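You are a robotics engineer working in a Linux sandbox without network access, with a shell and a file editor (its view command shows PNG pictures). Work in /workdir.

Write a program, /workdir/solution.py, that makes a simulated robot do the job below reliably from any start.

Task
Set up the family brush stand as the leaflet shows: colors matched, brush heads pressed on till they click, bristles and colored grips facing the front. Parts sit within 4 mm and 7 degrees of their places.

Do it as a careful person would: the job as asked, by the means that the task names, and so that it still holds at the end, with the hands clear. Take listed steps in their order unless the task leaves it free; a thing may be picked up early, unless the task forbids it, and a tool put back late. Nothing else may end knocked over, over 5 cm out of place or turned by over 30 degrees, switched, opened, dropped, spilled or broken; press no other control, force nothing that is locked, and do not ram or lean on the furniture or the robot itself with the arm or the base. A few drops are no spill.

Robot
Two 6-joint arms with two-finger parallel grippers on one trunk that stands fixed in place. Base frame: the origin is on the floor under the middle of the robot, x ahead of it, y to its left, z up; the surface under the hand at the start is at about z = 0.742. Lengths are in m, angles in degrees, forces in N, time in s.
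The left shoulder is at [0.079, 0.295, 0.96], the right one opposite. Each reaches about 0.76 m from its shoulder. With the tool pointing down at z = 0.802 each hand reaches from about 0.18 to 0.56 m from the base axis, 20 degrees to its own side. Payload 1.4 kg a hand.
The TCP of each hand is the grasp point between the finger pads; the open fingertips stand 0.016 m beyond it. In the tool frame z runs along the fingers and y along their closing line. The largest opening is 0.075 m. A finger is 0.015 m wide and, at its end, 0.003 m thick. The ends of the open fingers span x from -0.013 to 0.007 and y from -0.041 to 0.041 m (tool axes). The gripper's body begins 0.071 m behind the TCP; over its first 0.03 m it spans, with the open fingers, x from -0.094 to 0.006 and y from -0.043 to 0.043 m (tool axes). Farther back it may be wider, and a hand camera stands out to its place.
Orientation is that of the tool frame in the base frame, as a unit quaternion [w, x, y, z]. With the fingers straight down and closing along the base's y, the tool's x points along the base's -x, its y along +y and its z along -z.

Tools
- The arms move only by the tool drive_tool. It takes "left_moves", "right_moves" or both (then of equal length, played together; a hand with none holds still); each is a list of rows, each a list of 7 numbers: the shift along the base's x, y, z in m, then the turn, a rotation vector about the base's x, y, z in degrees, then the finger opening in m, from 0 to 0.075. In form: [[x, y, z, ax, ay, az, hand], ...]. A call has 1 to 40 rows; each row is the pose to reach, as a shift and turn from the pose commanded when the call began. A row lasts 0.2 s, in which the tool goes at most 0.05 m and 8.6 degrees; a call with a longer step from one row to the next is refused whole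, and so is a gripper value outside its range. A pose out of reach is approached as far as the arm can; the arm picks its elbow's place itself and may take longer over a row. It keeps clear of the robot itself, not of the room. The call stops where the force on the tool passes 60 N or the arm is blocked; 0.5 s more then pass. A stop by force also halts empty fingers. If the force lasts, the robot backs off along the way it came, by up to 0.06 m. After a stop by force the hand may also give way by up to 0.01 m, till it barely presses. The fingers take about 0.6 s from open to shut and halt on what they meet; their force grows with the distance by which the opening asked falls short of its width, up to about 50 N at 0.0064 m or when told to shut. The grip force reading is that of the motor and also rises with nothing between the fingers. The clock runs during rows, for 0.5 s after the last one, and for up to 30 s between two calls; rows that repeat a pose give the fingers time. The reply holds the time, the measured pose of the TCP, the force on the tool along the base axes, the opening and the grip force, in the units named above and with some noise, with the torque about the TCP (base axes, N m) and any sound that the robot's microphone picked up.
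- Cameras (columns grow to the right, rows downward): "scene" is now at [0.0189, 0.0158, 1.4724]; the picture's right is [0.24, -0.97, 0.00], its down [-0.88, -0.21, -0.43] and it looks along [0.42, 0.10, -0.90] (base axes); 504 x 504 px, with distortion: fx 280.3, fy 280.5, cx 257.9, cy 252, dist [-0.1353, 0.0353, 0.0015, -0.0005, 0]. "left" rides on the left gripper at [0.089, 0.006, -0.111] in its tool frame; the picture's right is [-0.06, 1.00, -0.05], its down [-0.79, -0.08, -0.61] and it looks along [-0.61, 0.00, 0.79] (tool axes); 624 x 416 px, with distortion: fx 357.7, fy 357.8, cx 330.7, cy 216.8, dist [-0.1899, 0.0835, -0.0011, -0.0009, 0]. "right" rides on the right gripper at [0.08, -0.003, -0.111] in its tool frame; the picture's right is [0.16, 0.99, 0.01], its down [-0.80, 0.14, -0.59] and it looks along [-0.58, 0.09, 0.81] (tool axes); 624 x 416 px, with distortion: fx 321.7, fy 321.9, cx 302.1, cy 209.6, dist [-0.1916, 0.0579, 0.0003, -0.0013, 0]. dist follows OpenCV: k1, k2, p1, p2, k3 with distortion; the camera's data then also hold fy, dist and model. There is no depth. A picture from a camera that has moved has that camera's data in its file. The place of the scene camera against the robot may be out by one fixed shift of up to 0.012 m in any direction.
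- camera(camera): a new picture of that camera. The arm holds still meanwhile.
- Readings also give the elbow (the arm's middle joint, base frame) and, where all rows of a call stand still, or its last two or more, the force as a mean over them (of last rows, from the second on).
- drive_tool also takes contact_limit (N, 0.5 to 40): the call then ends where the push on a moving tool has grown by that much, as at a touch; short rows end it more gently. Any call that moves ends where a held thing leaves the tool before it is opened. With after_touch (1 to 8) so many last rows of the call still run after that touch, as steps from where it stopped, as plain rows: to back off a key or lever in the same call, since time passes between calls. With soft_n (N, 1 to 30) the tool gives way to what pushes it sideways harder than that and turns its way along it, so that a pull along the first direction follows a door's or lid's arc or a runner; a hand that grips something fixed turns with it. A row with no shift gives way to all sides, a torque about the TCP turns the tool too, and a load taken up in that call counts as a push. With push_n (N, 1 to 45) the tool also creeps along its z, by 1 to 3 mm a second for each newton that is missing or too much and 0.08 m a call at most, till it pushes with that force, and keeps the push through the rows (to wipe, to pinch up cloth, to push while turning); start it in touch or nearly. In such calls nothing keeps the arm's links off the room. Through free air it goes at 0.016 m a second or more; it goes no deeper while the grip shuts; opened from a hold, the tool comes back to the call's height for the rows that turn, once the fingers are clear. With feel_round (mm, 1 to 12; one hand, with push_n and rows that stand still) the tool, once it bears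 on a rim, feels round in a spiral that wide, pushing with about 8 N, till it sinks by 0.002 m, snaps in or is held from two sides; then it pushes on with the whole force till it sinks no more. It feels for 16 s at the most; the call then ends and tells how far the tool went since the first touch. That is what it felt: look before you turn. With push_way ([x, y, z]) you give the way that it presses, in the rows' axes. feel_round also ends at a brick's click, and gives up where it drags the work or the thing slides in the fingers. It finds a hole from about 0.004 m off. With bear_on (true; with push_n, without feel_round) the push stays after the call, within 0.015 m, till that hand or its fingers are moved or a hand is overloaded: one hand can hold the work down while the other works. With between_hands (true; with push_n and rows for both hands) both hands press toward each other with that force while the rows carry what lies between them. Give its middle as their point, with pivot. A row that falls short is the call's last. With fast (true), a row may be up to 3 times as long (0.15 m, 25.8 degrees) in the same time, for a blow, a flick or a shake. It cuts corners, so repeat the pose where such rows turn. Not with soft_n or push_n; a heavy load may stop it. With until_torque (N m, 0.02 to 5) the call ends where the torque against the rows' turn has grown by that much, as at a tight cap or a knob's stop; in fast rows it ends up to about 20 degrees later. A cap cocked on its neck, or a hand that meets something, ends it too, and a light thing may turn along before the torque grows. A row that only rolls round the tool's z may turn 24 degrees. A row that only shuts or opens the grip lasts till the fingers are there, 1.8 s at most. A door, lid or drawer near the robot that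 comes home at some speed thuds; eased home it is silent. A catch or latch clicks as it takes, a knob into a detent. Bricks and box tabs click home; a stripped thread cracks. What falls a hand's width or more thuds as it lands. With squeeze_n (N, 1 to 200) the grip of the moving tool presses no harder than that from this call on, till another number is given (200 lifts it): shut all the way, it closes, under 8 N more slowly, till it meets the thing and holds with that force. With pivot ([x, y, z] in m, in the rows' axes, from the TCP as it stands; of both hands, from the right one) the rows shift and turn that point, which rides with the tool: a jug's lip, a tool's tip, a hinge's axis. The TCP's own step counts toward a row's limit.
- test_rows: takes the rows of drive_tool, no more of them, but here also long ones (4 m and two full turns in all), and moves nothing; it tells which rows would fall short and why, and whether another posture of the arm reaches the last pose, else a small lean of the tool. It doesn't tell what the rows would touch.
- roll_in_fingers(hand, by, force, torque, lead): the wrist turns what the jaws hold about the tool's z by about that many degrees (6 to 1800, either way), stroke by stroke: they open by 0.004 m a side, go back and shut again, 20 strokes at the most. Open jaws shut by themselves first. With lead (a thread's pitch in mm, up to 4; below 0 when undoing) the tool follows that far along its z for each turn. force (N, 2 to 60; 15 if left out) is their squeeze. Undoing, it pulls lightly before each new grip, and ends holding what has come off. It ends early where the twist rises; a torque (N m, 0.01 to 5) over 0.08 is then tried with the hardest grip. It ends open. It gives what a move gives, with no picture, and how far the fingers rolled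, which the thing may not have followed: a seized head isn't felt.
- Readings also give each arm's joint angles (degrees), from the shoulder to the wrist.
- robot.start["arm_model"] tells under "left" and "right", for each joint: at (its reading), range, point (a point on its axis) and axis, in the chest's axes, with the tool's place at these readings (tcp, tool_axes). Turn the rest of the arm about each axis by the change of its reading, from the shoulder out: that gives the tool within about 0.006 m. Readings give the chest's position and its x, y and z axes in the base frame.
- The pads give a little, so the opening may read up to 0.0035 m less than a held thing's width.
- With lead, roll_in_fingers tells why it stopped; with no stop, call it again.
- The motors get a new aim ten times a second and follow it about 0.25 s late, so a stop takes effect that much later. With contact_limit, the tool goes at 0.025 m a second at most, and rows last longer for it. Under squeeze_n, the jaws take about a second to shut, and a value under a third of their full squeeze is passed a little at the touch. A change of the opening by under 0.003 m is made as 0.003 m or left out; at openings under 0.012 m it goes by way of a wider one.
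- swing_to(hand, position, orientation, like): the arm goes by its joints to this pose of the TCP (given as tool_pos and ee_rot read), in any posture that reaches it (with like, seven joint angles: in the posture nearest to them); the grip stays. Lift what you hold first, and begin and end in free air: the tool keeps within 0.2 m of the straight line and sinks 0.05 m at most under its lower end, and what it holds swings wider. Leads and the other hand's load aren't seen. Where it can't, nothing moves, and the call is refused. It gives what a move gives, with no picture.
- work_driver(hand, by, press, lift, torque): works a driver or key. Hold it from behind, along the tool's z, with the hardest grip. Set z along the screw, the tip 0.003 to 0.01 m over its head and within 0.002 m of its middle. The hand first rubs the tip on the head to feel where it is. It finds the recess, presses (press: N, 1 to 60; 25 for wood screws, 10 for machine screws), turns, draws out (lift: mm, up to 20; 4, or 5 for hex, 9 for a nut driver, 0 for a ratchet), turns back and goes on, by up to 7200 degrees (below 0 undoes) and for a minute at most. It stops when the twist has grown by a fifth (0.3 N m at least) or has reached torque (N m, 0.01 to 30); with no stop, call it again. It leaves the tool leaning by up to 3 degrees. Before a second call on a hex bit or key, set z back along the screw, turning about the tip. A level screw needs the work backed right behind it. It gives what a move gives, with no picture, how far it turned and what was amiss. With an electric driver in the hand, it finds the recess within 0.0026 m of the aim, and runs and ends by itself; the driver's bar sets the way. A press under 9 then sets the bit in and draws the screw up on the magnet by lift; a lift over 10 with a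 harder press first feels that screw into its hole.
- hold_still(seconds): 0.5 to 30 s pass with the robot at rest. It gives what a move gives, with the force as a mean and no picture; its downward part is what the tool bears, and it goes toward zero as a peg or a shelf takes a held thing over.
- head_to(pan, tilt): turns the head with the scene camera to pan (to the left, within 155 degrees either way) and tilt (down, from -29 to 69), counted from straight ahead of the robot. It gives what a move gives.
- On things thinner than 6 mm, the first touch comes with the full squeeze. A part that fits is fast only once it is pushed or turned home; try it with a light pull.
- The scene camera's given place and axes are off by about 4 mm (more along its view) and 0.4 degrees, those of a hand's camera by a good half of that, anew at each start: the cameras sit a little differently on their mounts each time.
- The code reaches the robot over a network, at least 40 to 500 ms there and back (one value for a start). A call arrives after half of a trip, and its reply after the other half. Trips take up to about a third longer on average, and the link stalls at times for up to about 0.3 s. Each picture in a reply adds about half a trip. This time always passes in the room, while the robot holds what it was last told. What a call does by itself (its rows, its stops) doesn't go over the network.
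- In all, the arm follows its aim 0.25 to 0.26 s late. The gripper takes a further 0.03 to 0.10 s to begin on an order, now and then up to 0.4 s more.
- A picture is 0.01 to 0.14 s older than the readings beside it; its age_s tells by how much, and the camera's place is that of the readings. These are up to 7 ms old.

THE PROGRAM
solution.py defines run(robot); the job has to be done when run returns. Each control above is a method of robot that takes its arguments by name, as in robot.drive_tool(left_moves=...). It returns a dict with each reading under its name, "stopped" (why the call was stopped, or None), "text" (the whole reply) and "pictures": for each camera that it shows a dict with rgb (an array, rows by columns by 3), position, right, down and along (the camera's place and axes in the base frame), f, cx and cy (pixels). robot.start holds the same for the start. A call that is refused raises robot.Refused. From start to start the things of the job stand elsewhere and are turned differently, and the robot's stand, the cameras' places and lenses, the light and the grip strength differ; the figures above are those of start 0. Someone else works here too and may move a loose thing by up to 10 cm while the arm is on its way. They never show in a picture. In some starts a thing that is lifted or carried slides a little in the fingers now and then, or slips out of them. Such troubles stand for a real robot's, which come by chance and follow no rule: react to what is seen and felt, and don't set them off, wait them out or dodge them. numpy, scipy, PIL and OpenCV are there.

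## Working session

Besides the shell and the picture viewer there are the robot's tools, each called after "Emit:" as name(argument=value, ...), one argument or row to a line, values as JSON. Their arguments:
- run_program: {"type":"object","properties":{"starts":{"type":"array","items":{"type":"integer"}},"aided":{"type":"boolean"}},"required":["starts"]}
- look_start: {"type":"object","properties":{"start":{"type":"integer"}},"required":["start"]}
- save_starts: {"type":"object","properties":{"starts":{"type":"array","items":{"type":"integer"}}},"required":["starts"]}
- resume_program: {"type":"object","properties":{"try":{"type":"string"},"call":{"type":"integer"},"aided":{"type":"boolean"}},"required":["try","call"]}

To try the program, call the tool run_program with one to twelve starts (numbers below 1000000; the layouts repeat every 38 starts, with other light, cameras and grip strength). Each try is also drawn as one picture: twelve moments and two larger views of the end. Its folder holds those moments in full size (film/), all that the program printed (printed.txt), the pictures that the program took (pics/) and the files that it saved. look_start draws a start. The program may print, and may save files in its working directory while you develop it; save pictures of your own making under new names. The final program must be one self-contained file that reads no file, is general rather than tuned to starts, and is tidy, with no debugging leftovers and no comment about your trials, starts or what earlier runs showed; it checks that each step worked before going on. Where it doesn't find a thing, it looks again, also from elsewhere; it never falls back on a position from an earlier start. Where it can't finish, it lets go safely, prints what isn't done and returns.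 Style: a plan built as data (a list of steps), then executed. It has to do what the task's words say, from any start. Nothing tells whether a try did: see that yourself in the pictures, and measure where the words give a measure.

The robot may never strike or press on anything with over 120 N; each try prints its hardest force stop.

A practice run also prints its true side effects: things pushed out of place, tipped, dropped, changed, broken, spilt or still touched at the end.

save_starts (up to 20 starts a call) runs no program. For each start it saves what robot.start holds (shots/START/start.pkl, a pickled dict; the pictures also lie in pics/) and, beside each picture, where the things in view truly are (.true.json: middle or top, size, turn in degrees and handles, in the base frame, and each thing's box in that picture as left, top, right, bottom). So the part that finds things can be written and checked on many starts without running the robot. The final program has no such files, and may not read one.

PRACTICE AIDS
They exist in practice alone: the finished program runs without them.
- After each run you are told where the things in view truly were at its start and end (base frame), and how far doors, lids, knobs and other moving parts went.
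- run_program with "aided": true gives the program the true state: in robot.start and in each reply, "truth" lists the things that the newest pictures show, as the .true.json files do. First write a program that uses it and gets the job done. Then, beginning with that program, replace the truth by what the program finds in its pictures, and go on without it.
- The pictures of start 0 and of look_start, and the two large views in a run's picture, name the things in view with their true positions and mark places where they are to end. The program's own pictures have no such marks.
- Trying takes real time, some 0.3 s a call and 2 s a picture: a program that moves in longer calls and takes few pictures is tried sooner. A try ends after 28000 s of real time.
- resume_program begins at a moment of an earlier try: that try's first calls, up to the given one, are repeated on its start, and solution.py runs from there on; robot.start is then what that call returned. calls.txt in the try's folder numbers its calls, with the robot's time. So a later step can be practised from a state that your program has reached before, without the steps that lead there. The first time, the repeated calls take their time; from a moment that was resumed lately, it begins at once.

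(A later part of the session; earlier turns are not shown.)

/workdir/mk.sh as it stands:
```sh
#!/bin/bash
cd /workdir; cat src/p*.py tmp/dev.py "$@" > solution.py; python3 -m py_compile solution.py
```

```bash
cd /workdir; cat src/p7_world.py; cat src/p3_parts.py
```

```text
# ---------------------------------------------------------------- the world

RANKS = ('stand', 'tray', 'leaflet', 'cup', 'handle', 'floss', 'ring', 'head', 'saucer')
SCENERY = ('tray', 'leaflet')
DRIFT = [0.04, 0.04, 0.02, 0.01, 0.01, 0.02]
STIRRED = np.array([3, 3, 0.2, 0.4, 0.4, 4])
SLID = np.array([3, 0.2, 3, 0.5, 5, 0.5])
ROCKED = np.array([0.5, 0.5, 0.1, 0.3, 0.3, 4])
MOVED_BY = 130
# How well a thing has to match to count as found. To be followed from picture to picture, it needs less.
FIND_MERIT = dict(zip(RANKS, (1.45, 1.15, 1.6, 1.7, 1.5, 1.75, 2.1, 1.65, 1.45)))


class World:
    """The robot and what it knows of the things on the table."""

    def __init__(self, robot):
        self.robot, self.state = robot, Filter()
        self.arms = {side: Arm(robot, self.state, side) for side in SIDES}
        self.overview = Camera(self.state, 'scene', robot.start['pictures']['scene'])
        self.table_slot = self.state.add([8], 742)
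        self.things, self.fingers = [], Thing(self.state, 'fingers')
        self.fingers.put(np.eye(4), np.zeros(6))

    def add(self, kind, colour=None):
        self.things.append(Thing(self.state, kind, colour))
        return self.things[-1]

    def named(self, *names):
        return [thing for name in names for thing in self.things if name in (thing.name, thing.kind)]

    def located(self):
        return sorted((t for t in self.things if t.located()), key=lambda t: (t.in_hand(), RANKS.index(t.kind)))

    def table(self):
        return self.state.x[self.table_slot[0]]

    def unknown_height(self, points):
        """How high the things whose places are not known may stand at these points."""
        heights = 0
        for thing in self.things:
            if not thing.located() and thing.kind not in SCENERY:
                near = thing.base is None or norm(points[..., :2] - thing.place()[:2]) < thing.radius + MOVED_BY
                foot = thing.place()[2] - self.table() if thing.seated() else TRAY_FLOOR
                heights = np.maximum(heights, near * (foot + thing.height))
        return heights

    def furnish(self, tray, kind):
        """Gives a tray its collars or pegs, on the side where the things of that kind stand."""
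        if np.median([carry(inverse(tray.pose()), thing.place())[1] for thing in self.named(kind)]) < 0:
            tray.base = tray.base @ turn(2, 180)
        tray.set_shape(fittings(kind) + shape('tray', None))

    def rest(self, thing, height, sigma):
        """Tells the filter how high the thing's origin is over the table."""
        rows = thing.rows()[2:3] - self.state.pick(self.table_slot)
        self.state.tell(rows, [self.table() + height - thing.pose()[2, 3]], [sigma])

    def shoot(self, camera):
        return self.develop(camera, self.robot.camera(camera=camera.name)['pictures'][camera.name])

    def develop(self, camera, data):
        """Prepares a picture. The first ones of the empty fingers tell how the camera sits on its hand."""
        picture, arm = camera.receive(data), camera.arm
        if arm and not arm.held and arm.gap > 18 and camera.finger_views < 4:
            fingers = self.fingers
            fingers.solids, fingers.holder = finger_edges(arm.gap), arm
            view, rows = camera.view(fingers)
            match = Match(picture, fingers.solids, view, self.state.covariance(rows), [], 1.6)
            if match.good:
                self.absorb(picture, fingers, match)
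                camera.finger_views += 1
            picture.fm = match
        if arm:
            camera.block_fingers(picture)
        return picture

    def screens(self, camera, thing, frame):
        """The solids that may hide the thing from the camera if it is at frame."""
        back, result = inverse(camera.pose()), []
        sight = carry(back @ frame, [0, 0, thing.height / 2])
        for other in self.located():
            view = back @ other.pose()
            middle = carry(view, [0, 0, other.height / 2])
            aside = norm(middle - sight * np.clip(middle @ sight / (sight @ sight), 0, 1))
            if other is not thing and other.kind != 'leaflet' and aside < sum(
                    np.hypot(t.radius, t.height / 2) for t in (thing, other)):
                result += [(solid, view) for solid in other.bodies]
        if thing.kind == 'handle' and not thing.holder:
            result.append((HOLDER, back @ frame))
        return result

    def match(self, picture, thing):
        view, rows = picture.camera.view(thing)
        solids = thing.solids if thing.doubt() < 12 else thing.bodies
        screens = self.screens(picture.camera, thing, thing.pose())
        return Match(picture, solids, view, self.state.covariance(rows), screens, FIND_MERIT[thing.kind] - 0.3)

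    def match_widely(self, picture, thing, match, anchored):
        """Tries whether the thing, or the hand with the camera, has moved more than expected."""
        state, arm, before = self.state, picture.camera.arm, self.state.P.copy()
        if thing.in_hand():
            state.loosen(thing.slots, SLID)
        else:
            thing.loosen(ROCKED if thing.seated() else STIRRED * ([1, 1, 0, 0, 0, 0.3] if thing.radius > 50 else 1))
            if arm and not anchored:
                state.loosen(arm.slack, 3 * SLACK)
        wider = self.match(picture, thing)
        if wider.good and wider.merit > match.merit + (0.25 if match.surprise < 30 else -0.05):
            return wider
        state.P = before
        return match

    def absorb(self, picture, thing, match):
        state, start = self.state, match.start
        trust = 0.03 if thing.kind == 'tray' and picture.camera.arm else 1
        x, P = state.x.copy(), state.P
        for _ in range(2):
            view, rows = picture.camera.view(thing)
            curved = difference(view, start) - rows @ (state.x - x)
            state.x, state.P = x, P
            state.update(rows, trust * match.information, trust * (match.pull - match.information @ curved))

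    def study(self, picture):
        """Fits everything that the picture should show. Returns the match for each such thing."""
        matches, anchored = {}, False
        for thing in self.located():
            middle = carry(inverse(picture.camera.pose()), thing.middle())
            if thing.kind == 'leaflet' or middle[2] < 0.3 * norm(middle) or picture.camera.arm and norm(middle) > 520:
                continue
            thing.loosen(DRIFT)
            match = self.match(picture, thing)
            if match.count < 14:
                continue
            if (match.quality < 0.7 or not match.good) and match.share > 0.3:
                match = self.match_widely(picture, thing, match, anchored)
            if match.good:
                self.absorb(picture, thing, match)
                anchored |= thing.kind != 'tray' and match.count > 100
                if thing.kind == 'handle':
                    self.read_grip(picture, thing, match)
            if picture.camera.arm and match.share > 0.5 and match.count > 30:
                thing.seen, thing.missed = thing.seen + match.good, 0 if match.good else thing.missed + 1
            matches[thing] = match
        return matches

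    def coat(self, picture, handle, view, colour, heights):
        """How much of the colour the handle shows at each angle, and how much of it is in sight there."""
        points = on_round(ROUND[:, None], 14.1, np.array(heights))
        eye = inverse(view)[:3, 3]
        pixels = picture.project(carry(view, points))
        shown = picture.shows(pixels) & ((unit((eye - points)[..., :2]) * unit(points[..., :2])).sum(-1) > 0.35)
        for solid, frame in self.screens(picture.camera, handle, picture.camera.pose() @ view):
            back = inverse(frame)
            shown[shown] = ~solid.hides(carry(back @ view, points[shown]), back[:3, 3])
        return (sample(picture.paint(colour), pixels) * shown).mean(1), shown.mean(1)

    def colour_of(self, picture, handle, view):
        amounts = [max(self.coat(picture, handle, view, colour, heights)[0].sum()
                       for heights in ([BAND - 2], [BAND], [BAND + 2], GRIP_HEIGHTS)) for colour in COLOURS]
        first, second = np.sort(amounts)[:0:-1]
        return COLOURS[np.argmax(amounts)] if first > 3 + 2 * second else None

    def read_grip(self, picture, handle, match):
        """Turns the handle's frame to where its coloured grip is, or must be since it is nowhere else."""
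        paint, shown = self.coat(picture, handle, match.view, handle.colour, GRIP_HEIGHTS)
        handle.votes += paint - 0.4 * shown - 0.3 * shown * handle.votes
        fits = (np.abs(wrap(ROUND[:, None] - ROUND)) < GRIP_ANGLE) @ handle.votes
        likely = ROUND[fits > fits.max() - 0.6]
        if handle.doubt() > 7 or fits[np.abs(wrap(ROUND)) < 10].max() < fits.max() - 3:
            likely = wrap(likely - ROUND[fits.argmax()])
            steps = fits.argmax() + round(likely.mean() / ROUND[1])
            handle.base, handle.votes = handle.base @ turn(2, steps * ROUND[1]), np.roll(handle.votes, -steps)
            handle.loosen([0, 0, 0, 0, 0, 100])
            self.state.tell(handle.pose()[:3, 2] @ handle.rows()[None, 3:], [0], [5 + likely.std()])

    def read_bristles(self, picture, head):
        """Tries all the ways that a head may face, and keeps the one that fits best."""
        view, rows = picture.camera.view(head)
        covariance = self.state.covariance(rows) + both(view) @ np.diag(np.square([1, 1, 1, 0, 0, 15])) @ both(view).T
        screens, merits = self.screens(picture.camera, head, head.pose()), {}
        for angle in range(0, 360, 30):
            match = Match(picture, head.solids, view @ turn(2, angle), covariance, screens, FIND_MERIT['head'] - 0.3)
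            if match.good:
                merits[yaw(inverse(view) @ match.view)] = match.merit
        if merits and (head.doubt() > 5 or abs(max(merits, key=merits.get)) > 12):
            head.base = head.base @ turn(2, max(merits, key=merits.get))
            head.loosen([0.5, 0.5, 0.5, 0, 0, 6])
            match = self.match(picture, head)
            if match.good:
                self.absorb(picture, head, match)

    def support(self, place):
        """How high over the table the surface at a place is."""
        for thing in self.located():
            if thing.kind in ('stand', 'tray'):
                if thing.bodies[-1].distance(np.r_[carry(inverse(thing.pose()), place)[:2], 3]) < 0:
                    return DECK if thing.kind == 'stand' else TRAY_FLOOR
        return 0

    def guesses(self, picture, thing, centre, radius):
        """The poses of the upright thing near centre that fit the picture best, and how coarse they are."""
        eye, centre = picture.camera.pose(), np.r_[centre[:2], self.table()]
        pixel = norm(centre - eye[:3, 3]) / picture.focal[0]
        blur = 1 if thing.radius < 6 * pixel else 2 if thing.radius < 20 * pixel else 4
        step, tile = 1.3 * blur * pixel, 0.2 * pixel * picture.focal[0]
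        period = 0 if thing.kind in ('handle', 'head') else SYMMETRY.get(thing.kind, 0)
        angles = np.linspace(-90, period - 90, int(period * RAD * thing.radius / step / 1.5) + 1, endpoint=False)
        if thing.kind == 'leaflet':
            angles = np.arange(-130, -49, 5)
        cells = np.arange(-tile / 2, tile / 2, step)
        moves = np.c_[(*grid(cells, cells, [0]),)]
        twists = np.c_[moves @ eye[:3, :3], 0 * moves]
        tiles, found = np.arange(-(radius // tile) - 1, radius // tile + 2) * tile, []
        for place in centre + np.c_[(*grid(tiles, tiles, [0]),)]:
            spot = carry(inverse(eye), place + thing.height / 2 * UP)
            if (norm(place - centre) > radius + tile / 2 or spot[2] < 60 or picture.camera.arm and norm(spot) > 500
                    or (np.abs(picture.project(spot) - picture.size / 2) > picture.size / 2 + 20).any()):
                continue
            for angle in angles:
                frame = pose(place + self.support(place) * UP) @ turn(2, angle)
                view = inverse(eye) @ frame
                scores = Outline(picture, thing.bodies, view, cropped=False).scores(view, twists, blur, 60)
                for _ in range(2):
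                    best = moves[scores.argmax()]
                    found.append((scores.max(), pose(best) @ frame))
                    scores[norm(moves - best) < 15] = -1
        found = [frame for _, frame in sorted(found, key=lambda item: -item[0]) if self.has_room(thing, frame)]
        return found[:6], [step, step, 0.5, 0.2, 0.2, 30 if thing.kind == 'head' else 0.5 * period / len(angles)]

    def has_room(self, thing, frame):
        for other in self.located():
            spot = carry(inverse(other.pose()), frame[:3, 3])
            if other.kind == 'leaflet' and spot[1] > 0 and abs(spot[0]) < 330:
                return False
            alike = other.kind == thing.kind or not {thing.kind, other.kind} & {'stand', *SCENERY}
            if other is not thing and alike and abs(spot[2]) < 20 and norm(spot) < 8 + 0.55 * (thing.radius + other.radius):
                return False
        return True

    def belongs_to_stand(self, eye, thing, match):
        """Whether the match is in line with one of the stand's sockets, which resemble some of the parts."""
        beyond = carry(eye, 3 * carry(match.view, match.outline.rows[:, :3]))
        for stand in self.located():
            if stand.kind == 'stand' and thing.kind not in SCENERY:
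                back = inverse(stand.pose())
                hidden = [solid.hides(carry(back, beyond), carry(back, eye[:3, 3])) for solid in stand.bodies]
                return np.any(hidden, 0).mean() > 0.5 and match.quality < 0.8
        return False

    def find(self, picture, thing, centre, radius):
        """Looks for a thing whose place is not known."""
        frames, sigmas = self.guesses(picture, thing, centre, radius)
        eye, matches = picture.camera.pose(), []
        covariance = both(eye).T @ np.diag(np.square(sigmas)) @ both(eye)
        for frame in frames:
            screens = self.screens(picture.camera, thing, frame)
            for angle in range(0, 360, 90 if thing.kind == 'head' else 360):
                view = inverse(eye) @ frame @ turn(2, angle)
                matches.append(Match(picture, thing.bodies, view, covariance, screens, FIND_MERIT[thing.kind]))
        self.tried = matches
        for match in sorted(matches, key=lambda m: -m.merit):
            if (match.good and match.share > 0.55 and self.has_room(thing, eye @ match.view)
                    and not self.belongs_to_stand(eye, thing, match)
                    and (thing.kind != 'handle' or self.colour_of(picture, thing, match.view) == thing.colour)):
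                frame, lean = eye @ match.view, 0.03 if thing.radius > 50 else 0.3
                height = self.support(frame[:3, 3]) * (thing.radius < 50)
                thing.put(pose(frame[:3, 3]) @ turn(2, yaw(frame)), [25, 25, 25, lean, lean, 10])
                self.rest(thing, *((height + 2, 2) if thing.kind == 'head' else (height, 0.3)))
                thing.seen, thing.missed, thing.votes = int(bool(picture.camera.arm)), 0, 0 * thing.votes
                self.absorb(picture, thing, match)
                if thing.kind == 'handle':
                    self.read_grip(picture, thing, match)
                return match
        return None

# ---------------------------------------------------------------- the parts

COLOURS = ('pink', 'blue', 'green')
DECK = 24
SOCKETS = dict(zip(COLOURS, (-112, -60, -8)))
SLOT, CIRCLE = 40, 104
TRAY_FLOOR = 4
HANDLE_SIDE = [(14.1, 0), (14.1, 103), (13.3, 120), (12.6, 128), (9.5, 138)]
SHOULDER, COLLAR, SHAFT_TIP = 138, 146, 168
GRIP_ANGLE, GRIP_HEIGHTS, BAND = 61, [38, 48, 58, 68, 78, 88, 112], 21.5
ROUND = np.arange(0, 360, 4)
SYMMETRY = {'stand': 360, 'leaflet': 360, 'tray': 180, 'floss': 180, 'head': 360, 'handle': 360}
SAUCER_FLOOR = 3
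HOLDER = Solid([(13, -2), (17.6, -2), (17.6, 13), (13, 13)])
BRUSH = shift(z=67) @ turn(0, 90)


def shape(kind, colour):
    """The solids of a thing. Its origin is the middle of its foot, and its front faces -y."""
    if kind == 'stand':
        return [Solid([(14.7, 0), (18.3, 0), (18.3, 18), (16.7, 18), (14.7, 15)], c, at=shift(x, 0, DECK),
                      creases=(0, 1), hidden=(3, 4)) for c, x in SOCKETS.items()] + [
            rod((0.2, 0), (0.2, 11.8), colour='grey', core=(12.3, 25.3), at=shift(SLOT, 0, DECK)),
            Solid([(28.6, 0), (32.1, 0), (32.1, 4.7), (30, 4.7), (28.6, 3.2)], at=shift(CIRCLE, 0, DECK)),
            rod((0.1, 0), (4.6, 1.9), (6.5, 6.4), (6.5, 19), (5, 22.5), (1.5, DECK), colour='white',
                core=(138.5, 38.5))]
    if kind == 'tray':
        return [Solid([(0, 0), (11, 0), (11, 7.3), (8.4, 7.3), (8.4, TRAY_FLOOR), (0, TRAY_FLOOR)], 'teal',
                      core=(89, 99))]
    if kind == 'leaflet':
        return [rod((0.5, -3), (0.5, 0), colour='white', core=(209.5, 148), at=turn(0, 63) @ shift(y=148.5))]
    if kind == 'handle':
        arc = np.linspace(-GRIP_ANGLE, GRIP_ANGLE, 15)
        return [rod(*HANDLE_SIDE, colour='white+' + colour, creases=(5,)),
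                rod((4.4, SHOULDER), (4.4, COLLAR), hidden=(1,)),
                rod((1.8, COLLAR), (1.8, 165.5), (0.75, SHAFT_TIP), hidden=(1,)),
                Border(on_round(arc, 13.4, 118), UP, colour, on_round(arc, 1, 0))] + [
            Border(on_round(side * GRIP_ANGLE, [14.1, 14.1, 13.5], [32, 103, 116]),
                   on_round(side * (GRIP_ANGLE + 90), 1, 0), colour, on_round(side * GRIP_ANGLE, 1, 0))
            for side in (-1, 1)]
    if kind == 'head':
        return [rod((7, 0), (7, 24), (3.65, 36), (3, 67), colour='white'),
                rod((5, -2.7), (6.5, -0.7), (6.5, 3.2), colour='white', at=BRUSH),
                rod((6, 3.2), (6, 10), at=BRUSH, hidden=(1,))]
    if kind == 'ring':
        return [Solid([(4.8, 0), (9, 0), (9, 8.2), (5.6, 8.2)], colour, creases=(2, 3), hidden=(0,))]
    if kind == 'saucer':
        return [Solid([(0, 0), (27.7, 0), (27.9, 14), (26.35, 14), (24, 3), (0, 3)], 'grey', creases=(2, 3))]
    if kind == 'cup':
        return [Solid([(0, 0), (22.3, 0), (27.6, 79.6), (25.4, 79.6), (20, 3), (0, 3)], 'yellow')]
    return [rod((0.3, 0), (2.7, 2.4), (2.7, 43.6), (0.3, 46), colour='orange', core=(6.3, 19.3))]


def fittings(kind):
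    """The collars or pegs on the tray that brings the handles or heads."""
    places = [shift(x, 65, TRAY_FLOOR) for x in (-60, 0, 60)]
    if kind == 'handle':
        return [Solid([(14.8, 0), (17.6, 0), (17.6, 12), (14.8, 12)], at=at) for at in places]
    return [rod(*side, at=at) for at in places for side in (((6, 0), (6, 4)), ((1.8, 4), (1.8, 20)))]


# One finger in the tool frame, for a shut gripper: rows of z, back x and thickness. Its front is flat.
FINGER = np.array([(15, -4.2, 2.8), (-11.6, -28.3, 7.6), (-49, -62, 22), (-69, -70, 23)])
FINGER_FRONT = 6.9


def finger_edges(gap):
    """The edges of both fingers that the hand's camera sees against the background."""
    outer = [(FINGER_FRONT, 2.83, 15), (FINGER_FRONT, 7.62, -11.6), (7.6, 17.4, -37.6)]
    inner = [(-4.2, -0.3, 15), (-28.3, 0.6, -11.6)]
    tip = [(FINGER_FRONT, 0.5, 15), (FINGER_FRONT, 2.2, 15)]
    return [Border((np.array(points) + [0, gap / 2, 0]) * [1, side, 1], np.multiply(outward, [1, side, 1]), 'dark')
            for points, outward in ((outer, (0, 1, 0)), (inner, (0, -1, 0)), (tip, UP)) for side in (1, -1)]
```

```bash
cd /workdir; cat src/p8_planning.py; ./mk.sh
```

```text
# ---------------------------------------------------------------- planning

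class Hold:
    """How a kind of thing is held, how deep it sits in its place and how much play it has there.

    heights are those of the fingertips over the thing's foot. widths maps the hand's azimuth
    against the thing to the thing's width; a round thing has one width for all azimuths.
    """

    def __init__(self, heights, widths, squeeze, depth, play, bite=0, leans=(0,)):
        self.heights, self.squeeze, self.bite, self.leans = heights, squeeze, bite, leans
        self.depth, self.play = depth, play
        self.widths = widths if isinstance(widths, dict) else dict.fromkeys(np.arange(0, 360, 7.5), widths)


HOLDS = {'floss': Hold([24], {0: 44, 90: 18, 180: 44, 270: 18}, squeeze=15, depth=12, play=0.8),
         'saucer': Hold([6], 56, squeeze=12, depth=5, play=0.5),
         'cup': Hold([56], 55, squeeze=10, depth=12, play=2, bite=3),
         'handle': Hold([55, 72, 88], 28, squeeze=30, depth=18, play=0.5, bite=6),
         'ring': Hold([0.8], 18, squeeze=10, depth=30, play=0.4, leans=(0, 5, 10, 15)),
         'head': Hold([6], 14, squeeze=25, depth=22, play=0.2)}
PITCHES = np.arange(0, 81, 5)
FINGER_ROOM, TRAVEL_ROOM, LIFT, HOVER = 8, 28, 32, 14


def hand_balls(arm):
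    """Rows of x, y, z, radius and finger side for balls that cover the hand, with its fingers shut."""
    balls = []
    for z in (15, 8, 0, -11.6, -22, -32, -42, -55, -69):
        back, thick = (np.interp(-z, -FINGER[:, 0], FINGER[:, k]) for k in (1, 2))
        radius = thick / 2
        for x in np.linspace(FINGER_FRONT - 0.6 * radius, back + 0.6 * radius, 3 if z > 5 else 5):
            balls += [(x, side * radius, min(z, 14), radius, side) for side in (1, -1)]
    balls += [(x, y, -86, 18, 0) for x in (-81, -56, -31, -6) for y in (-30, 0, 30)]
    balls += [(-44, 0, z, 33, 0) for z in (-115, -140, -166, -195)]
    lens = carry(arm.camera.local(), [0, 0, -5])
    return np.array(balls + [(*lens, 20, 0)] + [(x, lens[1], -125, 13, 0) for x in (5, 30, 55)])


def thing_balls(thing):
    """Balls that cover a held thing."""
    if thing.height > 3 * thing.radius:
        points, radius = np.outer(np.linspace(thing.radius / 2, thing.height - thing.radius, 12), UP), thing.radius
    else:
        points, radius = on_round(*grid(np.arange(0, 360, 30), [thing.radius], [0, thing.height])), 0
    return np.c_[carry(thing.local(), points), np.tile([radius, 0], (len(points), 1))]


def clearance(world, tools, balls, gaps, ignore=None, over=None):
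    """The least distance between the hand and anything else, for each of the tool's poses.

    With over, only what stands higher than that counts.
    """
    local = balls[:, :3] + np.multiply.outer(np.multiply.outer(gaps, balls[:, 4]), [0, 0.5, 0])
    points = carry(tools, local)
    room = points[..., 2] - (0 if over else world.table() + world.unknown_height(points))
    for thing in world.located():
        if thing is not ignore and not thing.in_hand():
            frame = thing.pose()
            upright = tilt(frame) < 20
            near = (norm(points[..., :2] - frame[:2, 3]) < 1.42 * thing.radius + 70) & (
                points[..., 2] < frame[2, 3] + thing.height + 70) | (not upright)
            inside = carry(inverse(frame), points[near])
            room[near] = np.min([room[near]] + [solid.distance(inside) for solid in thing.bodies if not (
                over and upright and carry(frame @ solid.at, solid.high)[2] < over)], 0)
    return (room - balls[:, 3]).min(-1)


def viewpoint(world, arm, target, distance, azimuth, pitch):
    """The free pose of the tool that comes nearest to that view of the target, and how far it falls short."""
    farther, aside, steeper = grid([0, -40, 20, 45, 80, 130, 200], np.arange(-180, 180, 12), np.arange(0, 71, 10) - pitch)
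    axes = aim(azimuth + aside, pitch + steeper)
    sight = carry(arm.camera.local(), np.outer(distance + farther, unit(np.array([0, -0.22, 1]))))
    tools = pose(target) @ axes @ shift(*-sight.T)
    shortfall = (farther / 50) ** 2 + (aside / 30) ** 2 + (steeper / 20) ** 2
    reached = np.nonzero(joint_margin(arm.solve(tools)) > 3)[0]
    free = reached[clearance(world, tools[reached], hand_balls(arm), 75) > 22] if len(reached) else ()
    return min(((shortfall[k], tools[k]) for k in free), key=lambda item: item[0], default=(np.inf, None))


def route(world, arm, goal, opening):
    """Joint angles to pass through on the way to goal, so that the hand keeps away from everything."""
    balls = np.vstack([hand_balls(arm)] + ([thing_balls(arm.held)] if arm.held else []))
    gap, ends = max(arm.gap, opening), links(arm.side, [arm.q, goal])[-1]
    end_rooms = clearance(world, ends, balls, gap)

    def cost(a, b):
        length = norm(np.subtract(b, a) * [9, 9, 6, 4, 3, 2])
        tools = links(arm.side, np.linspace(a, b, int(length / 18) + 3))[-1]
        from_ends = norm(tools[:, None, :3, 3] - ends[:, :3, 3])
        wanted = np.minimum((end_rooms - 2 + 0.2 * from_ends).min(1), TRAVEL_ROOM)
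        return length + 40 + 20 * max((wanted - clearance(world, tools, balls, gap)).max(), 0) ** 2, length

    direct, length = cost(arm.q, goal)
    if direct < length + 100:
        return [goal]
    vias = []
    for tool in (ends[0], ends[1], links(arm.side, (arm.q + goal) / 2)[-1]):
        outward = unit((tool[:3, 3] - shoulder(arm.side)) * [1, 1, 0])
        for up, back, lean in zip(*grid([20, 70, 130, 200], [0, 70, 160], [0, 25])):
            q = arm.solve(nudge(tool, np.r_[up * UP - back * outward, lean * np.cross(outward, UP)]))
            if joint_margin(q) > 1:
                vias.append(q)
    leaving, arriving = ([cost(end, via)[0] for via in vias] for end in (arm.q, goal))
    choices = [(direct, [goal])] + [(a + b, [via, goal]) for a, b, via in zip(leaving, arriving, vias)]
    if min(total for total, _ in choices) > length + 500:
        heights = links(arm.side, vias)[-1][:, 2, 3] if vias else 0
        firsts, seconds = (np.argsort(costs - 3 * heights)[:7] for costs in (leaving, arriving))
        choices += [(leaving[i] + cost(vias[i], vias[j])[0] + arriving[j], [vias[i], vias[j], goal])
                    for i in firsts for j in seconds]
    total, path = min(choices, key=lambda choice: choice[0])
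    if total > length + 7000:
        raise Trouble('there is no free way for the hand')
    return path


class Grasps:
    """All the ways for an arm to hold a thing at a given pose, with a cost for each.

    The arrays run over azimuth (against the thing), pitch and height.
    """

    def __init__(self, world, arm, thing, frame, lift):
        hold = HOLDS[thing.kind]
        self.arm, self.frame, self.azimuths = arm, frame, np.array(list(hold.widths))
        azimuth, pitch, height = np.meshgrid(self.azimuths, PITCHES, hold.heights, indexing='ij')
        self.widths = np.array(list(hold.widths.values()))[:, None, None] + 0 * pitch
        tip = shift(-np.interp(pitch, [0, 45], [1.4, 6.4]), 0, -FINGER[0, 0])
        self.grasps = turn(2, azimuth) @ shift(hold.bite * np.sin(pitch * RAD), 0, height) @ aim(0, pitch) @ tip
        self.backs = np.minimum((thing.radius + 22) / np.sin(np.maximum(pitch, 1) * RAD),
                                (thing.height - height + max(hold.depth, 22)) / np.cos(pitch * RAD))
        tools = frame @ self.grasps
        stations = [tools, tools @ shift(z=-self.backs / 2), tools @ shift(z=-self.backs), shift(z=lift) @ tools]
        angles = [arm.solve(station) for station in stations]
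        margin = np.min([joint_margin(q) for q in angles], 0)
        self.costs, chosen = np.full(pitch.shape, np.inf), margin > 1.5
        if chosen.any():
            balls, gaps = hand_balls(arm), np.minimum(self.widths[chosen] + 2 * FINGER_ROOM, 75)
            tips = (balls[:, 2] > -5) & (balls[:, 4] != 0)
            room = np.min([clearance(world, station[chosen], balls[~tips], gaps, thing) for station in stations]
                          + [clearance(world, tools[chosen], balls[tips], gaps, thing, frame[2, 3] + 5.5)], 0)
            body = balls[balls[:, 4] == 0]
            own = np.min([solid.distance(carry(self.grasps[chosen], body[:, :3])) - body[:, 3]
                          for solid in thing.bodies], (0, 2))
            room, q = np.minimum(room, own + 3), angles[0][chosen]
            self.costs[chosen] = np.where(room > 2.5, 60 / np.clip(room, 1, 16) ** 1.5 + 6 / margin[chosen]
                                          + ((q[:, 4] - 90) / 50) ** 2 + (q[:, 5] / 90) ** 2
                                          + ((pitch[chosen] - 20) / 50) ** 2, np.inf)

    def pick(self, index):
        return Grasp(self.arm, self.grasps[index], self.widths[index], self.backs[index])


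class Grasp:
    """The tool's pose in the thing's frame, the width between the fingers and the length of the approach."""

    def __init__(self, arm, tool, width, back):
        self.arm, self.tool, self.width, self.back = arm, tool, width, back
        self.opening = min(width + 2 * FINGER_ROOM, 75)


class Transfers:
    """The best ways to carry a thing between two poses, one for each turn that it may be left with."""

    def __init__(self, thing, here, there):
        self.here, self.there, self.turns = here, there, here.azimuths
        self.costs, self.picks = np.full(len(self.turns), np.inf), {}
        for k in np.nonzero(here.widths[:, 0, 0] == here.widths[0, 0, 0])[0]:
            for lean in HOLDS[thing.kind].leans:
                skip = lean // PITCHES[1]
                costs = here.costs[:, :len(PITCHES) - skip] + np.roll(there.costs, -k, 0)[:, skip:] + 0.9 * lean
                if costs.min() < self.costs[k]:
                    self.costs[k], self.picks[k] = costs.min(), (np.unravel_index(costs.argmin(), costs.shape), lean)

    def pick(self, k):
        """The grasp, and the thing's pose against its goal at the end."""
        index, lean = self.picks[k]
        azimuth = self.turns[index[0]]
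        return self.here.pick(index), turn(2, azimuth + self.turns[k]) @ turn(1, -lean) @ turn(2, -azimuth)


def turning_cost(thing, angles):
    left = np.abs(wrap(angles, SYMMETRY[thing.kind])) if thing.kind in SYMMETRY else 0 * angles
    return np.where(left > 1, np.inf if thing.kind == 'floss' else 3.5 + left / 25, 0)


def free_spots(world, thing):
    """Level places with room for the thing, among the trays and the stand; the roomiest come first."""
    others = [other for other in world.located() if other is not thing]
    corners = np.vstack([carry(other.pose(), other.bodies[-1].high * np.c_[(*grid([1, -1], [1, -1], [0]),)])
                         for other in others if other.kind in ('tray', 'stand')])[:, :2]
    hull, spots = cv2.convexHull(corners.astype(np.float32)), []
    for x, y in zip(*grid(*map(np.arange, corners.min(0), corners.max(0), (15, 15)))):
        if cv2.pointPolygonTest(hull, (x, y), True) > thing.radius:
            around = [x, y, world.table()] + on_round(np.arange(0, 360, 60), thing.radius + 20, 0)
            levels = {world.support(point) for point in around}
            if levels in ({0}, {TRAY_FLOOR}):
                spot = np.array([x, y, world.table() + levels.pop()])
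                room = min(solid.distance(carry(inverse(other.pose()), spot + 10 * UP)) for other in others
                           for solid in other.bodies[:-1 if other.kind == 'tray' else None])
                spots += [(room, spot)] * int(room > thing.radius + 20)
    apart = []
    for _, spot in sorted(spots, key=lambda item: -item[0]):
        if all(norm(spot - other) > 55 for other in apart):
            apart.append(spot)
    return apart


def plan_carry(world, thing, goal):
    """How to carry the thing toward goal: the grasp, the ending, and the spot to set it down at first, if any."""
    arms, options = world.arms.values(), []
    here = {arm: Grasps(world, arm, thing, thing.pose(), LIFT) for arm in arms}
    there = {arm: Grasps(world, arm, thing, goal, HOLDS[thing.kind].depth + HOVER) for arm in arms}
    for arm in arms:
        direct = Transfers(thing, here[arm], there[arm])
        costs = direct.costs + turning_cost(thing, direct.turns)
        options.append((costs.min(), direct, costs.argmin(), None))
    if min(option[0] for option in options) > 20:
        for place in free_spots(world, thing):
            for angle in range(0, 180, 20 if thing.kind == 'floss' else 180):
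                spot = pose(place) @ turn(2, angle)
                midway = {arm: Grasps(world, arm, thing, spot, LIFT) for arm in arms}
                onward = np.min([Transfers(thing, midway[arm], there[arm]).costs for arm in arms], 0)
                for arm in arms:
                    first = Transfers(thing, here[arm], midway[arm])
                    costs = first.costs + (onward + turning_cost(thing, first.turns[:, None] + first.turns)).min(1)
                    options.append((costs.min() + 5, first, costs.argmin(), spot))
    cost, transfers, k, spot = min(options, key=lambda option: option[0])
    if cost == np.inf:
        raise Trouble(f'neither hand can bring the {thing.name} to its place')
    return *transfers.pick(k), spot


def plan_stroke(world, thing, angle):
    """The best grasp to turn a thing in its place toward angle, and how far it can turn it."""
    way, best = int(np.sign(angle)), (0, None, 0)
    for arm in world.arms.values():
        grasps = Grasps(world, arm, thing, thing.pose(), 3)
        costs, step = grasps.costs, grasps.azimuths[1]
        for count in range(1, int(abs(angle) / step) + 2):
            costs = np.maximum(costs, np.roll(grasps.costs, -way * count, 0))
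            amount = min(count * step, abs(angle))
            worth = 1 / np.ceil(abs(angle) / amount) / (costs.min() + 4)
            if worth > best[0]:
                best = (worth, grasps.pick(np.unravel_index(costs.argmin(), costs.shape)), way * amount)
    if not best[1]:
        raise Trouble(f'neither hand can turn the {thing.name}')
    return best[1:]
```

Emit:
run_program(
  starts=[0,9],
  aided=true,
)

```text
start 0: the program ran to its end; ended at 734 s after 379 calls; force stops 0; side effects: none; picture: runs/023_start0/film.png
truly, at the start (base frame, m): family brush stand middle [0.48, 0.104, 0.763], turned -88.0 degrees; pink toothbrush handle middle [0.41, 0.433, 0.83], turned 68.0 degrees; pink ring middle [0.416, -0.157, 0.75], turned 30.0 degrees; blue toothbrush handle middle [0.417, 0.373, 0.83], turned 4.0 degrees; blue ring middle [0.455, -0.221, 0.75], turned 125.0 degrees; green toothbrush handle middle [0.423, 0.314, 0.83], turned 24.0 degrees; green ring middle [0.41, -0.222, 0.75], turned -144.0 degrees; floss box middle [0.35, 0.494, 0.765], turned -61.0 degrees; gray drip saucer middle [0.332, -0.185, 0.753], turned -151.0 degrees; yellow rinsing cup middle [0.312, 0.346, 0.786], turned 98.0 degrees; brush head middle [0.478, -0.116, 0.783], turned -92.0 degrees; brush head middle [0.476, -0.174, 0.783], turned -89.0 degrees; brush head middle [0.469, -0.257, 0.783], turned -103.0 degrees; handle tray middle [0.352, 0.366, 0.75], turned -84.0 degrees; brush head tray middle [0.399, -0.187, 0.754], turned -98.0 degrees; toothbrush leaflet middle [0.739, 0.13, 0.874], turned -80.0 degrees
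truly, at the end (base frame, m): family brush stand middle [0.48, 0.104, 0.763], turned -88.0 degrees; pink toothbrush handle middle [0.476, 0.217, 0.85], turned -88.0 degrees; pink ring middle [0.415, -0.158, 0.75], turned 31.0 degrees; blue toothbrush handle middle [0.478, 0.164, 0.85], turned -87.0 degrees; blue ring middle [0.478, 0.165, 0.908], turned 141.0 degrees; green toothbrush handle middle [0.48, 0.112, 0.85], turned -87.0 degrees; green ring middle [0.481, 0.112, 0.908], turned -114.0 degrees; floss box middle [0.482, 0.065, 0.789], turned -88.0 degrees; gray drip saucer middle [0.484, 0.001, 0.773], turned -152.0 degrees; yellow rinsing cup middle [0.483, 0.002, 0.81], turned 52.0 degrees; brush head middle [0.477, -0.116, 0.783], turned -92.0 degrees; brush head middle [0.475, -0.174, 0.783], turned -89.0 degrees; brush head middle [0.469, -0.258, 0.783], turned -103.0 degrees; handle tray middle [0.352, 0.366, 0.75], turned -84.0 degrees; blue pajama top middle [0.516, 0.641, 0.771], its own corners (two of the hem, then the upper outer ends) [[0.54, 0.653, 0.754], [0.516, 0.659, 0.743], [0.445, 0.72, 0.743], [0.556, 0.545, 0.757]], the middle of its top edge [0.468, 0.616, 0.743], 22% lying open; brush head tray middle [0.398, -0.187, 0.754], turned -97.0 degrees

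start 9: the program ran to its end; ended at 593 s after 298 calls; force stops 0; side effects: none; picture: runs/023_start9/film.png
truly, at the start (base frame, m): family brush stand middle [0.478, 0.051, 0.77], turned -9.0 degrees; pink toothbrush handle middle [0.505, 0.259, 0.837], turned 162.0 degrees; pink ring middle [0.457, -0.344, 0.753], turned 143.0 degrees; blue toothbrush handle middle [0.505, 0.319, 0.837], turned 41.0 degrees; blue ring middle [0.431, -0.169, 0.757], turned 94.0 degrees; green toothbrush handle middle [0.505, 0.379, 0.837], turned -46.0 degrees; green ring middle [0.364, -0.26, 0.757], turned -159.0 degrees; floss box middle [0.418, 0.39, 0.776], turned -110.0 degrees; gray drip saucer middle [0.339, -0.213, 0.761], turned -173.0 degrees; yellow rinsing cup middle [0.415, 0.27, 0.793], turned 70.0 degrees; brush head middle [0.483, -0.155, 0.794], turned -96.0 degrees; brush head middle [0.477, -0.215, 0.794], turned -96.0 degrees; brush head middle [0.471, -0.276, 0.794], turned -45.0 degrees; handle tray middle [0.44, 0.319, 0.757], turned -90.0 degrees; brush head tray middle [0.414, -0.208, 0.761], turned -96.0 degrees
truly, at the end (base frame, m): family brush stand middle [0.479, 0.053, 0.77], turned -8.0 degrees; pink toothbrush handle middle [0.368, 0.069, 0.857], turned -5.0 degrees; pink ring middle [0.457, -0.344, 0.753], turned 143.0 degrees; blue toothbrush handle middle [0.42, 0.061, 0.857], turned -8.0 degrees; blue ring middle [0.431, -0.169, 0.757], turned 94.0 degrees; green toothbrush handle middle [0.47, 0.055, 0.857], turned -8.0 degrees; green ring middle [0.364, -0.26, 0.757], turned -159.0 degrees; floss box middle [0.518, 0.048, 0.796], turned 172.0 degrees; gray drip saucer middle [0.582, 0.038, 0.781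], turned -98.0 degrees; yellow rinsing cup middle [0.582, 0.037, 0.817], turned 53.0 degrees; brush head middle [0.483, -0.155, 0.794], turned -96.0 degrees; brush head middle [0.477, -0.215, 0.794], turned -96.0 degrees; brush head middle [0.471, -0.276, 0.794], turned -45.0 degrees; handle tray middle [0.439, 0.319, 0.757], turned -90.0 degrees; brush head tray middle [0.414, -0.208, 0.761], turned -96.0 degrees
```

```bash
cd /workdir; grep -hv '^    [0-9]' runs/023_start0/out.txt | cut -c1-260; cat runs/023_start0/printed.txt | tail -5
```

```text
   found 4 leaflet 2.21 [651.9 126.3 746.8] -
   found 4 stand 1.98 [480.0 112.9 748.4] [-0.0 8.9 6.4 0.8]
   found 4 tray 1.57 [400.3 -178.9 749.8] [1.3 8.1 -0.6 1.0]
   found 4 tray 1.41 [347.1 372.4 750.9] [-4.9 6.4 4.5 0.7]
   found 8 cup 2.28 [302.3 347.7 752.0] [-9.8 1.6 5.8 0.0]
   found 8 floss 1.92 [337.6 496.1 748.2] [-12.4 2.1 6.2 1.0]
   found 8 blue handle 1.55 [411.1 377.4 752.1] [-5.9 4.5 6.1 5.9]
   found 8 green handle 2.01 [414.0 316.5 752.0] [-9.2 2.6 6.0 6.0]
   found 10 pink handle 2.12 [400.1 436.5 751.3] [-10.0 3.5 5.3 -2.0]
   found 21 saucer 2.06 [324.2 -184.9 750.8] [-7.8 0.1 4.3 0.0]
   found 21 blue ring 2.26 [446.9 -221.6 750.7] [-8.1 -0.6 4.8 0.0]
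   found 21 green ring 2.48 [401.5 -222.0 750.7] [-8.5 0.0 4.8 0.0]
   found 21 head 1.84 [467.4 -174.5 753.0] [-10.1 -0.5 7.3 4.3]
   found 21 head 1.97 [462.1 -257.2 752.8] [-8.3 0.2 7.0 5.4]
   found 21 head 1.70 [470.4 -115.6 752.2] [-9.1 0.4 6.4 -6.8]
   found 23 pink ring 2.28 [408.3 -157.2 750.9] [-7.7 -0.2 5.0 0.0]
   found 27 head 1.92 [472.4 -114.1 752.0] [-7.1 1.9 6.2 -2.6]
SURVEY 44 leaflet0- stand5[-8.1 3.0 4.2 0.5] tray7[-5.9 1.5 4.7 0.7] tray11[-9.5 3.3 4.9 0.5] cup11[-10.4 1.8 4.4 0.0] floss11[-11.1 3.3 4.3 0.2] saucer6[-6.8 1.0 4.3 0.0] head5[-6.5 1.6 5.2 2.2] head6[-5.9 1.3 5.6 3.3] head2[-6.9 2.5 5.2 -2.1] pinkhandle8[-9.
 grasp 44 floss left pitch 15 z 39 q [-34.8 25.4 121.4 14.7 89.2 -7.1] doubt 0.4
   gap 17.8 in hand [0.0 0.9 0.1 -1.1 0.1 0.2]
 insert 55 floss ending 0,0
DONE 75 162s floss est[-0.3 0.2 0.1 -0.0 0.0 -0.3] true[0.6 1.0 0.0 0.0] tilt 0,0
 grasp 75 saucer left pitch 25 z 21 q [62.4 59.5 63.0 28.3 90.3 1.1] doubt 9.7
   gap 55.5 in hand [0.1 0.2 -0.5 -0.9 -1.3 2.6]
 insert 88 saucer ending -7,0
    wide saucer 1.26,1->1.61 [0.1 0.0 -0.4 1.6 -1.4 0.7]
  BLOCKED 107 saucer 2.2 for 0
  BLOCKED 137 saucer 2.6 for 0
  BLOCKED 147 saucer 2.4 for 0
DONE 151 279s saucer est[-0.2 -0.2 0.1 0.0 -0.0 -8.1] true[0.4 -0.1 0.0 -64.0] tilt 0,0
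 grasp 151 cup left pitch 20 z 71 q [-10.6 -2.4 146.7 12.5 90.2 -1.7] doubt 5.2
    wide stand 2.00,4->2.26 [-2.9 1.1 3.3 0.8 -1.6 0.4]
   gap 53.3 in hand [0.2 -1.0 -1.9 -0.8 -0.5 -0.3]
 insert 161 cup ending -53,0
    wide saucer 1.08,1->1.82 [0.5 -0.5 -2.1 -0.1 -0.8 0.5]
DONE 187 342s cup est[-0.8 1.4 0.0 0.0 -0.0 -52.2] true[0.0 1.0 1.0 -156.0] tilt 0,0
 grasp 187 green handle left pitch 35 z 103 q [7.2 15.0 120.0 27.2 122.6 63.5] doubt 0.5
   gap 27.0 in hand [-1.0 -0.7 -1.5 0.3 -0.3 -0.2]
 insert 197 green handle ending 0,0
  inspect green handle doubt 0.6
DONE 224 409s green handle est[0.5 0.2 -0.0 0.0 -0.1 0.1] true[1.3 0.0 0.0 1.0] tilt 0,0
 grasp 224 blue handle left pitch 45 z 103 q [-3.3 4.0 140.8 -7.1 114.9 26.7] doubt 0.4
   gap 27.0 in hand [0.1 0.3 0.5 -0.7 -0.2 -0.7]
 insert 235 blue handle ending 0,0
  inspect blue handle doubt 0.5
DONE 257 466s blue handle est[-0.1 0.2 -0.1 -0.0 -0.1 -0.3] true[0.1 0.0 0.0 1.0] tilt 0,0
 grasp 257 pink handle left pitch 30 z 103 q [-14.6 18.7 113.7 31.8 118.2 64.0] doubt 0.4
   gap 26.6 in hand [-0.1 0.0 0.2 -0.5 1.6 0.5]
 insert 272 pink handle ending 0,0
  inspect pink handle doubt 0.6
DONE 292 532s pink handle est[-0.3 0.2 0.0 -0.1 -0.0 -0.9] true[-0.1 1.1 0.0 0.0] tilt 0,0
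 grasp 292 green ring left pitch 35 z 16 q [57.2 69.3 48.4 22.1 89.0 -0.7] doubt 9.4
   gap 17.8 in hand [0.3 0.2 1.0 -0.1 -0.9 0.0]
 insert 303 green ring ending 30,0
DONE 321 584s green ring est[-0.1 0.0 0.0 -0.1 -0.0 29.5] true[1.0 0.0 0.0 -27.0] tilt 0,0
 grasp 321 blue ring right pitch 0 z 16 q [16.9 46.0 91.6 39.8 90.9 -49.7] doubt 9.1
   gap 17.8 in hand [0.2 -0.1 -0.6 -0.5 -1.9 -1.0]
 stand_on 335 blue ring [326.5 -119.7 750.9]
  BLOCKED 345 blue ring 1.7 for -0.5
 grasp 349 blue ring left pitch 25 z 16 q [58.0 48.1 86.0 17.6 88.8 -2.4] doubt 8.7
   gap 17.8 in hand [0.6 1.5 0.7 0.5 -0.2 -0.3]
 insert 366 blue ring ending 0,0
DONE 378 700s blue ring est[-0.1 0.3 0.0 -0.0 -0.0 -0.3] true[0.0 1.0 0.0 -132.0] tilt 0,0
TROUBLE 378 neither hand can bring the pink ring to its place ['work_on', 'advance', 'plan_carry']
TROUBLE 378 neither hand can bring the pink ring to its place ['work_on', 'advance', 'plan_carry']
TROUBLE 378 neither hand can bring the pink ring to its place ['work_on', 'advance', 'plan_carry']
TROUBLE 378 neither hand can bring the pink ring to its place ['work_on', 'advance', 'plan_carry']
TROUBLE 378 neither hand can bring the pink ring to its place ['work_on', 'advance', 'plan_carry']
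TROUBLE 378 neither hand can bring the pink ring to its place ['work_on', 'advance', 'plan_carry']
Stopped because neither hand can bring the pink ring to its place. Not done: rings onto their handles; heads pressed on, bristles to the front; hands clear
```

```bash
cd /workdir; grep -hv '^    [0-9]' runs/023_start9/out.txt | cut -c1-260 | tail -70
```

```text
   found 4 leaflet 2.08 [715.7 67.1 750.7] -
   found 4 stand 2.18 [489.5 58.6 749.7] [11.5 7.6 0.7 0.8]
   found 4 tray 1.48 [425.7 -199.8 750.6] [11.7 8.2 -6.7 0.6]
   found 4 tray 1.23 [446.8 324.2 750.8] [6.8 5.2 -2.6 0.3]
   found 8 cup 2.03 [416.0 274.9 753.6] [0.9 5.0 0.4 0.0]
   found 8 floss 2.39 [416.7 395.0 753.5] [-1.3 5.0 0.5 0.1]
   found 8 pink handle 1.90 [505.6 264.2 753.4] [0.6 5.4 0.4 -4.0]
   found 8 blue handle 1.61 [504.7 324.5 753.5] [-0.2 5.7 0.5 48.9]
   found 8 green handle 1.86 [505.4 385.9 753.3] [0.4 6.8 0.3 0.2]
   found 21 saucer 1.65 [345.0 -211.5 753.1] [6.0 1.5 -0.4 0.0]
   found 21 pink ring 2.43 [466.1 -341.2 749.1] [9.1 2.8 0.2 0.0]
   found 21 blue ring 2.49 [437.1 -165.7 753.1] [6.1 3.3 0.2 0.0]
   found 21 green ring 2.40 [371.1 -257.9 753.2] [7.1 2.1 0.3 0.0]
   found 21 head 1.98 [493.7 -149.4 755.3] [9.2 5.8 -1.9 2.6]
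   found 21 head 1.83 [487.9 -210.3 755.6] [9.4 4.9 -1.7 1.6]
   found 21 head 1.68 [483.1 -271.1 755.2] [11.1 3.9 -2.0 -31.5]
    wide saucer 1.53,0->1.93 [1.2 0.7 1.4 -0.4 -1.7 1.2]
SURVEY 25 leaflet0- stand6[3.6 6.3 -0.5 0.8] tray4[7.3 4.5 -0.2 0.8] tray5[2.2 6.8 -0.2 0.3] cup5[2.0 6.9 -0.5 0.0] floss5[0.7 6.7 -0.3 0.0] saucer3[8.2 3.2 -1.0 0.0] head3[7.0 5.2 -0.4 4.6] head3[7.8 5.3 -0.3 1.7] head3[8.8 4.9 -0.2 -32.4] pinkhandle4[1.6 7.4
 grasp 25 floss left pitch 20 z 39 q [-13.0 27.7 114.5 24.8 105.3 56.7] doubt 0.4
   gap 43.7 in hand [0.0 0.1 -1.5 0.1 -0.4 -0.3]
 insert 36 floss ending 0,0
  BLOCKED 50 floss 9.6 for 5
DONE 79 150s floss est[-0.3 0.4 0.0 0.0 0.0 0.1] true[-0.5 0.3 0.0 180.0] tilt 0,0
 grasp 79 saucer left pitch 30 z 21 q [61.4 62.3 58.1 27.1 87.3 0.8] doubt 10.4
TROUBLE 81 the saucer is not where it was ['work_on', 'advance', 'grasp', 'grasp', 'confirm']
  inspect saucer doubt 10.4
  inspect saucer doubt 10.8
  inspect saucer doubt 11.9
   found 90 saucer 1.80 [398.6 -200.1 753.8] [5.6 3.9 0.3 0.0]
 grasp 92 saucer left pitch 35 z 21 q [53.0 67.8 48.1 32.4 67.5 -29.9] doubt 10.0
   gap 55.0 in hand [0.4 0.2 -0.2 -1.6 -1.7 0.0]
 insert 108 saucer ending -8,0
    wide floss 1.70,8->2.12 [-0.6 0.2 1.1 0.3 0.8 -0.3]
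  BLOCKED 119 saucer 2.3 for 0
DONE 153 281s saucer est[-0.0 -0.1 0.1 -0.0 0.0 -7.8] true[0.0 -0.5 0.0 -90.0] tilt 0,0
 grasp 153 cup left pitch 30 z 71 q [3.6 11.6 132.4 4.3 88.0 0.2] doubt 4.3
    wide cup 1.54,3->1.92 [0.0 1.0 0.6 -0.8 -2.8 1.4]
    wide cup 1.62,8->1.89 [1.1 0.4 -0.4 -0.2 -0.1 0.2]
   gap 52.6 in hand [0.1 0.2 -0.4 0.1 0.7 2.9]
 insert 164 cup ending -112,0
DONE 196 354s cup est[0.7 -1.6 0.0 -0.0 -0.0 -112.3] true[0.0 -1.0 1.0 151.0] tilt 0,0
 grasp 196 green handle left pitch 35 z 103 q [-18.6 34.9 88.2 43.2 55.8 -67.8] doubt 0.4
   gap 26.9 in hand [-0.8 0.1 0.8 0.4 -0.6 -0.4]
 insert 206 green handle ending 0,0
  inspect green handle doubt 0.7
DONE 225 414s green handle est[-0.5 0.2 0.1 -0.0 -0.0 0.1] true[-1.1 0.9 0.0 0.0] tilt 0,0
 grasp 225 blue handle left pitch 50 z 103 q [-5.6 16.4 129.0 -16.6 80.9 -5.4] doubt 0.6
   gap 26.6 in hand [0.1 -0.0 0.8 0.4 -0.1 0.4]
 insert 238 blue handle ending 0,0
    wide cup 1.79,13->2.18 [0.7 0.5 0.8 1.1 1.6 -1.1]
  inspect blue handle doubt 1.4
DONE 265 486s blue handle est[0.8 -0.2 0.1 -0.0 -0.0 1.0] true[0.4 -0.4 0.0 0.0] tilt 0,0
 grasp 265 pink handle left pitch 10 z 103 q [3.4 41.7 74.6 53.5 93.7 33.3] doubt 0.4
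   gap 26.9 in hand [-0.3 -0.7 0.2 1.3 2.0 0.7]
 insert 277 pink handle ending 0,0
  inspect pink handle doubt 1.1
DONE 297 558s pink handle est[-0.1 0.7 0.1 -0.0 -0.0 1.8] true[-0.1 0.4 0.0 3.0] tilt 0,0
TROUBLE 297 neither hand can bring the green ring to its place ['work_on', 'advance', 'plan_carry']
TROUBLE 297 neither hand can bring the green ring to its place ['work_on', 'advance', 'plan_carry']
TROUBLE 297 neither hand can bring the green ring to its place ['work_on', 'advance', 'plan_carry']
TROUBLE 297 neither hand can bring the green ring to its place ['work_on', 'advance', 'plan_carry']
TROUBLE 297 neither hand can bring the green ring to its place ['work_on', 'advance', 'plan_carry']
TROUBLE 297 neither hand can bring the green ring to its place ['work_on', 'advance', 'plan_carry']
Stopped because neither hand can bring the green ring to its place. Not done: rings onto their handles; heads pressed on, bristles to the front; hands clear
```

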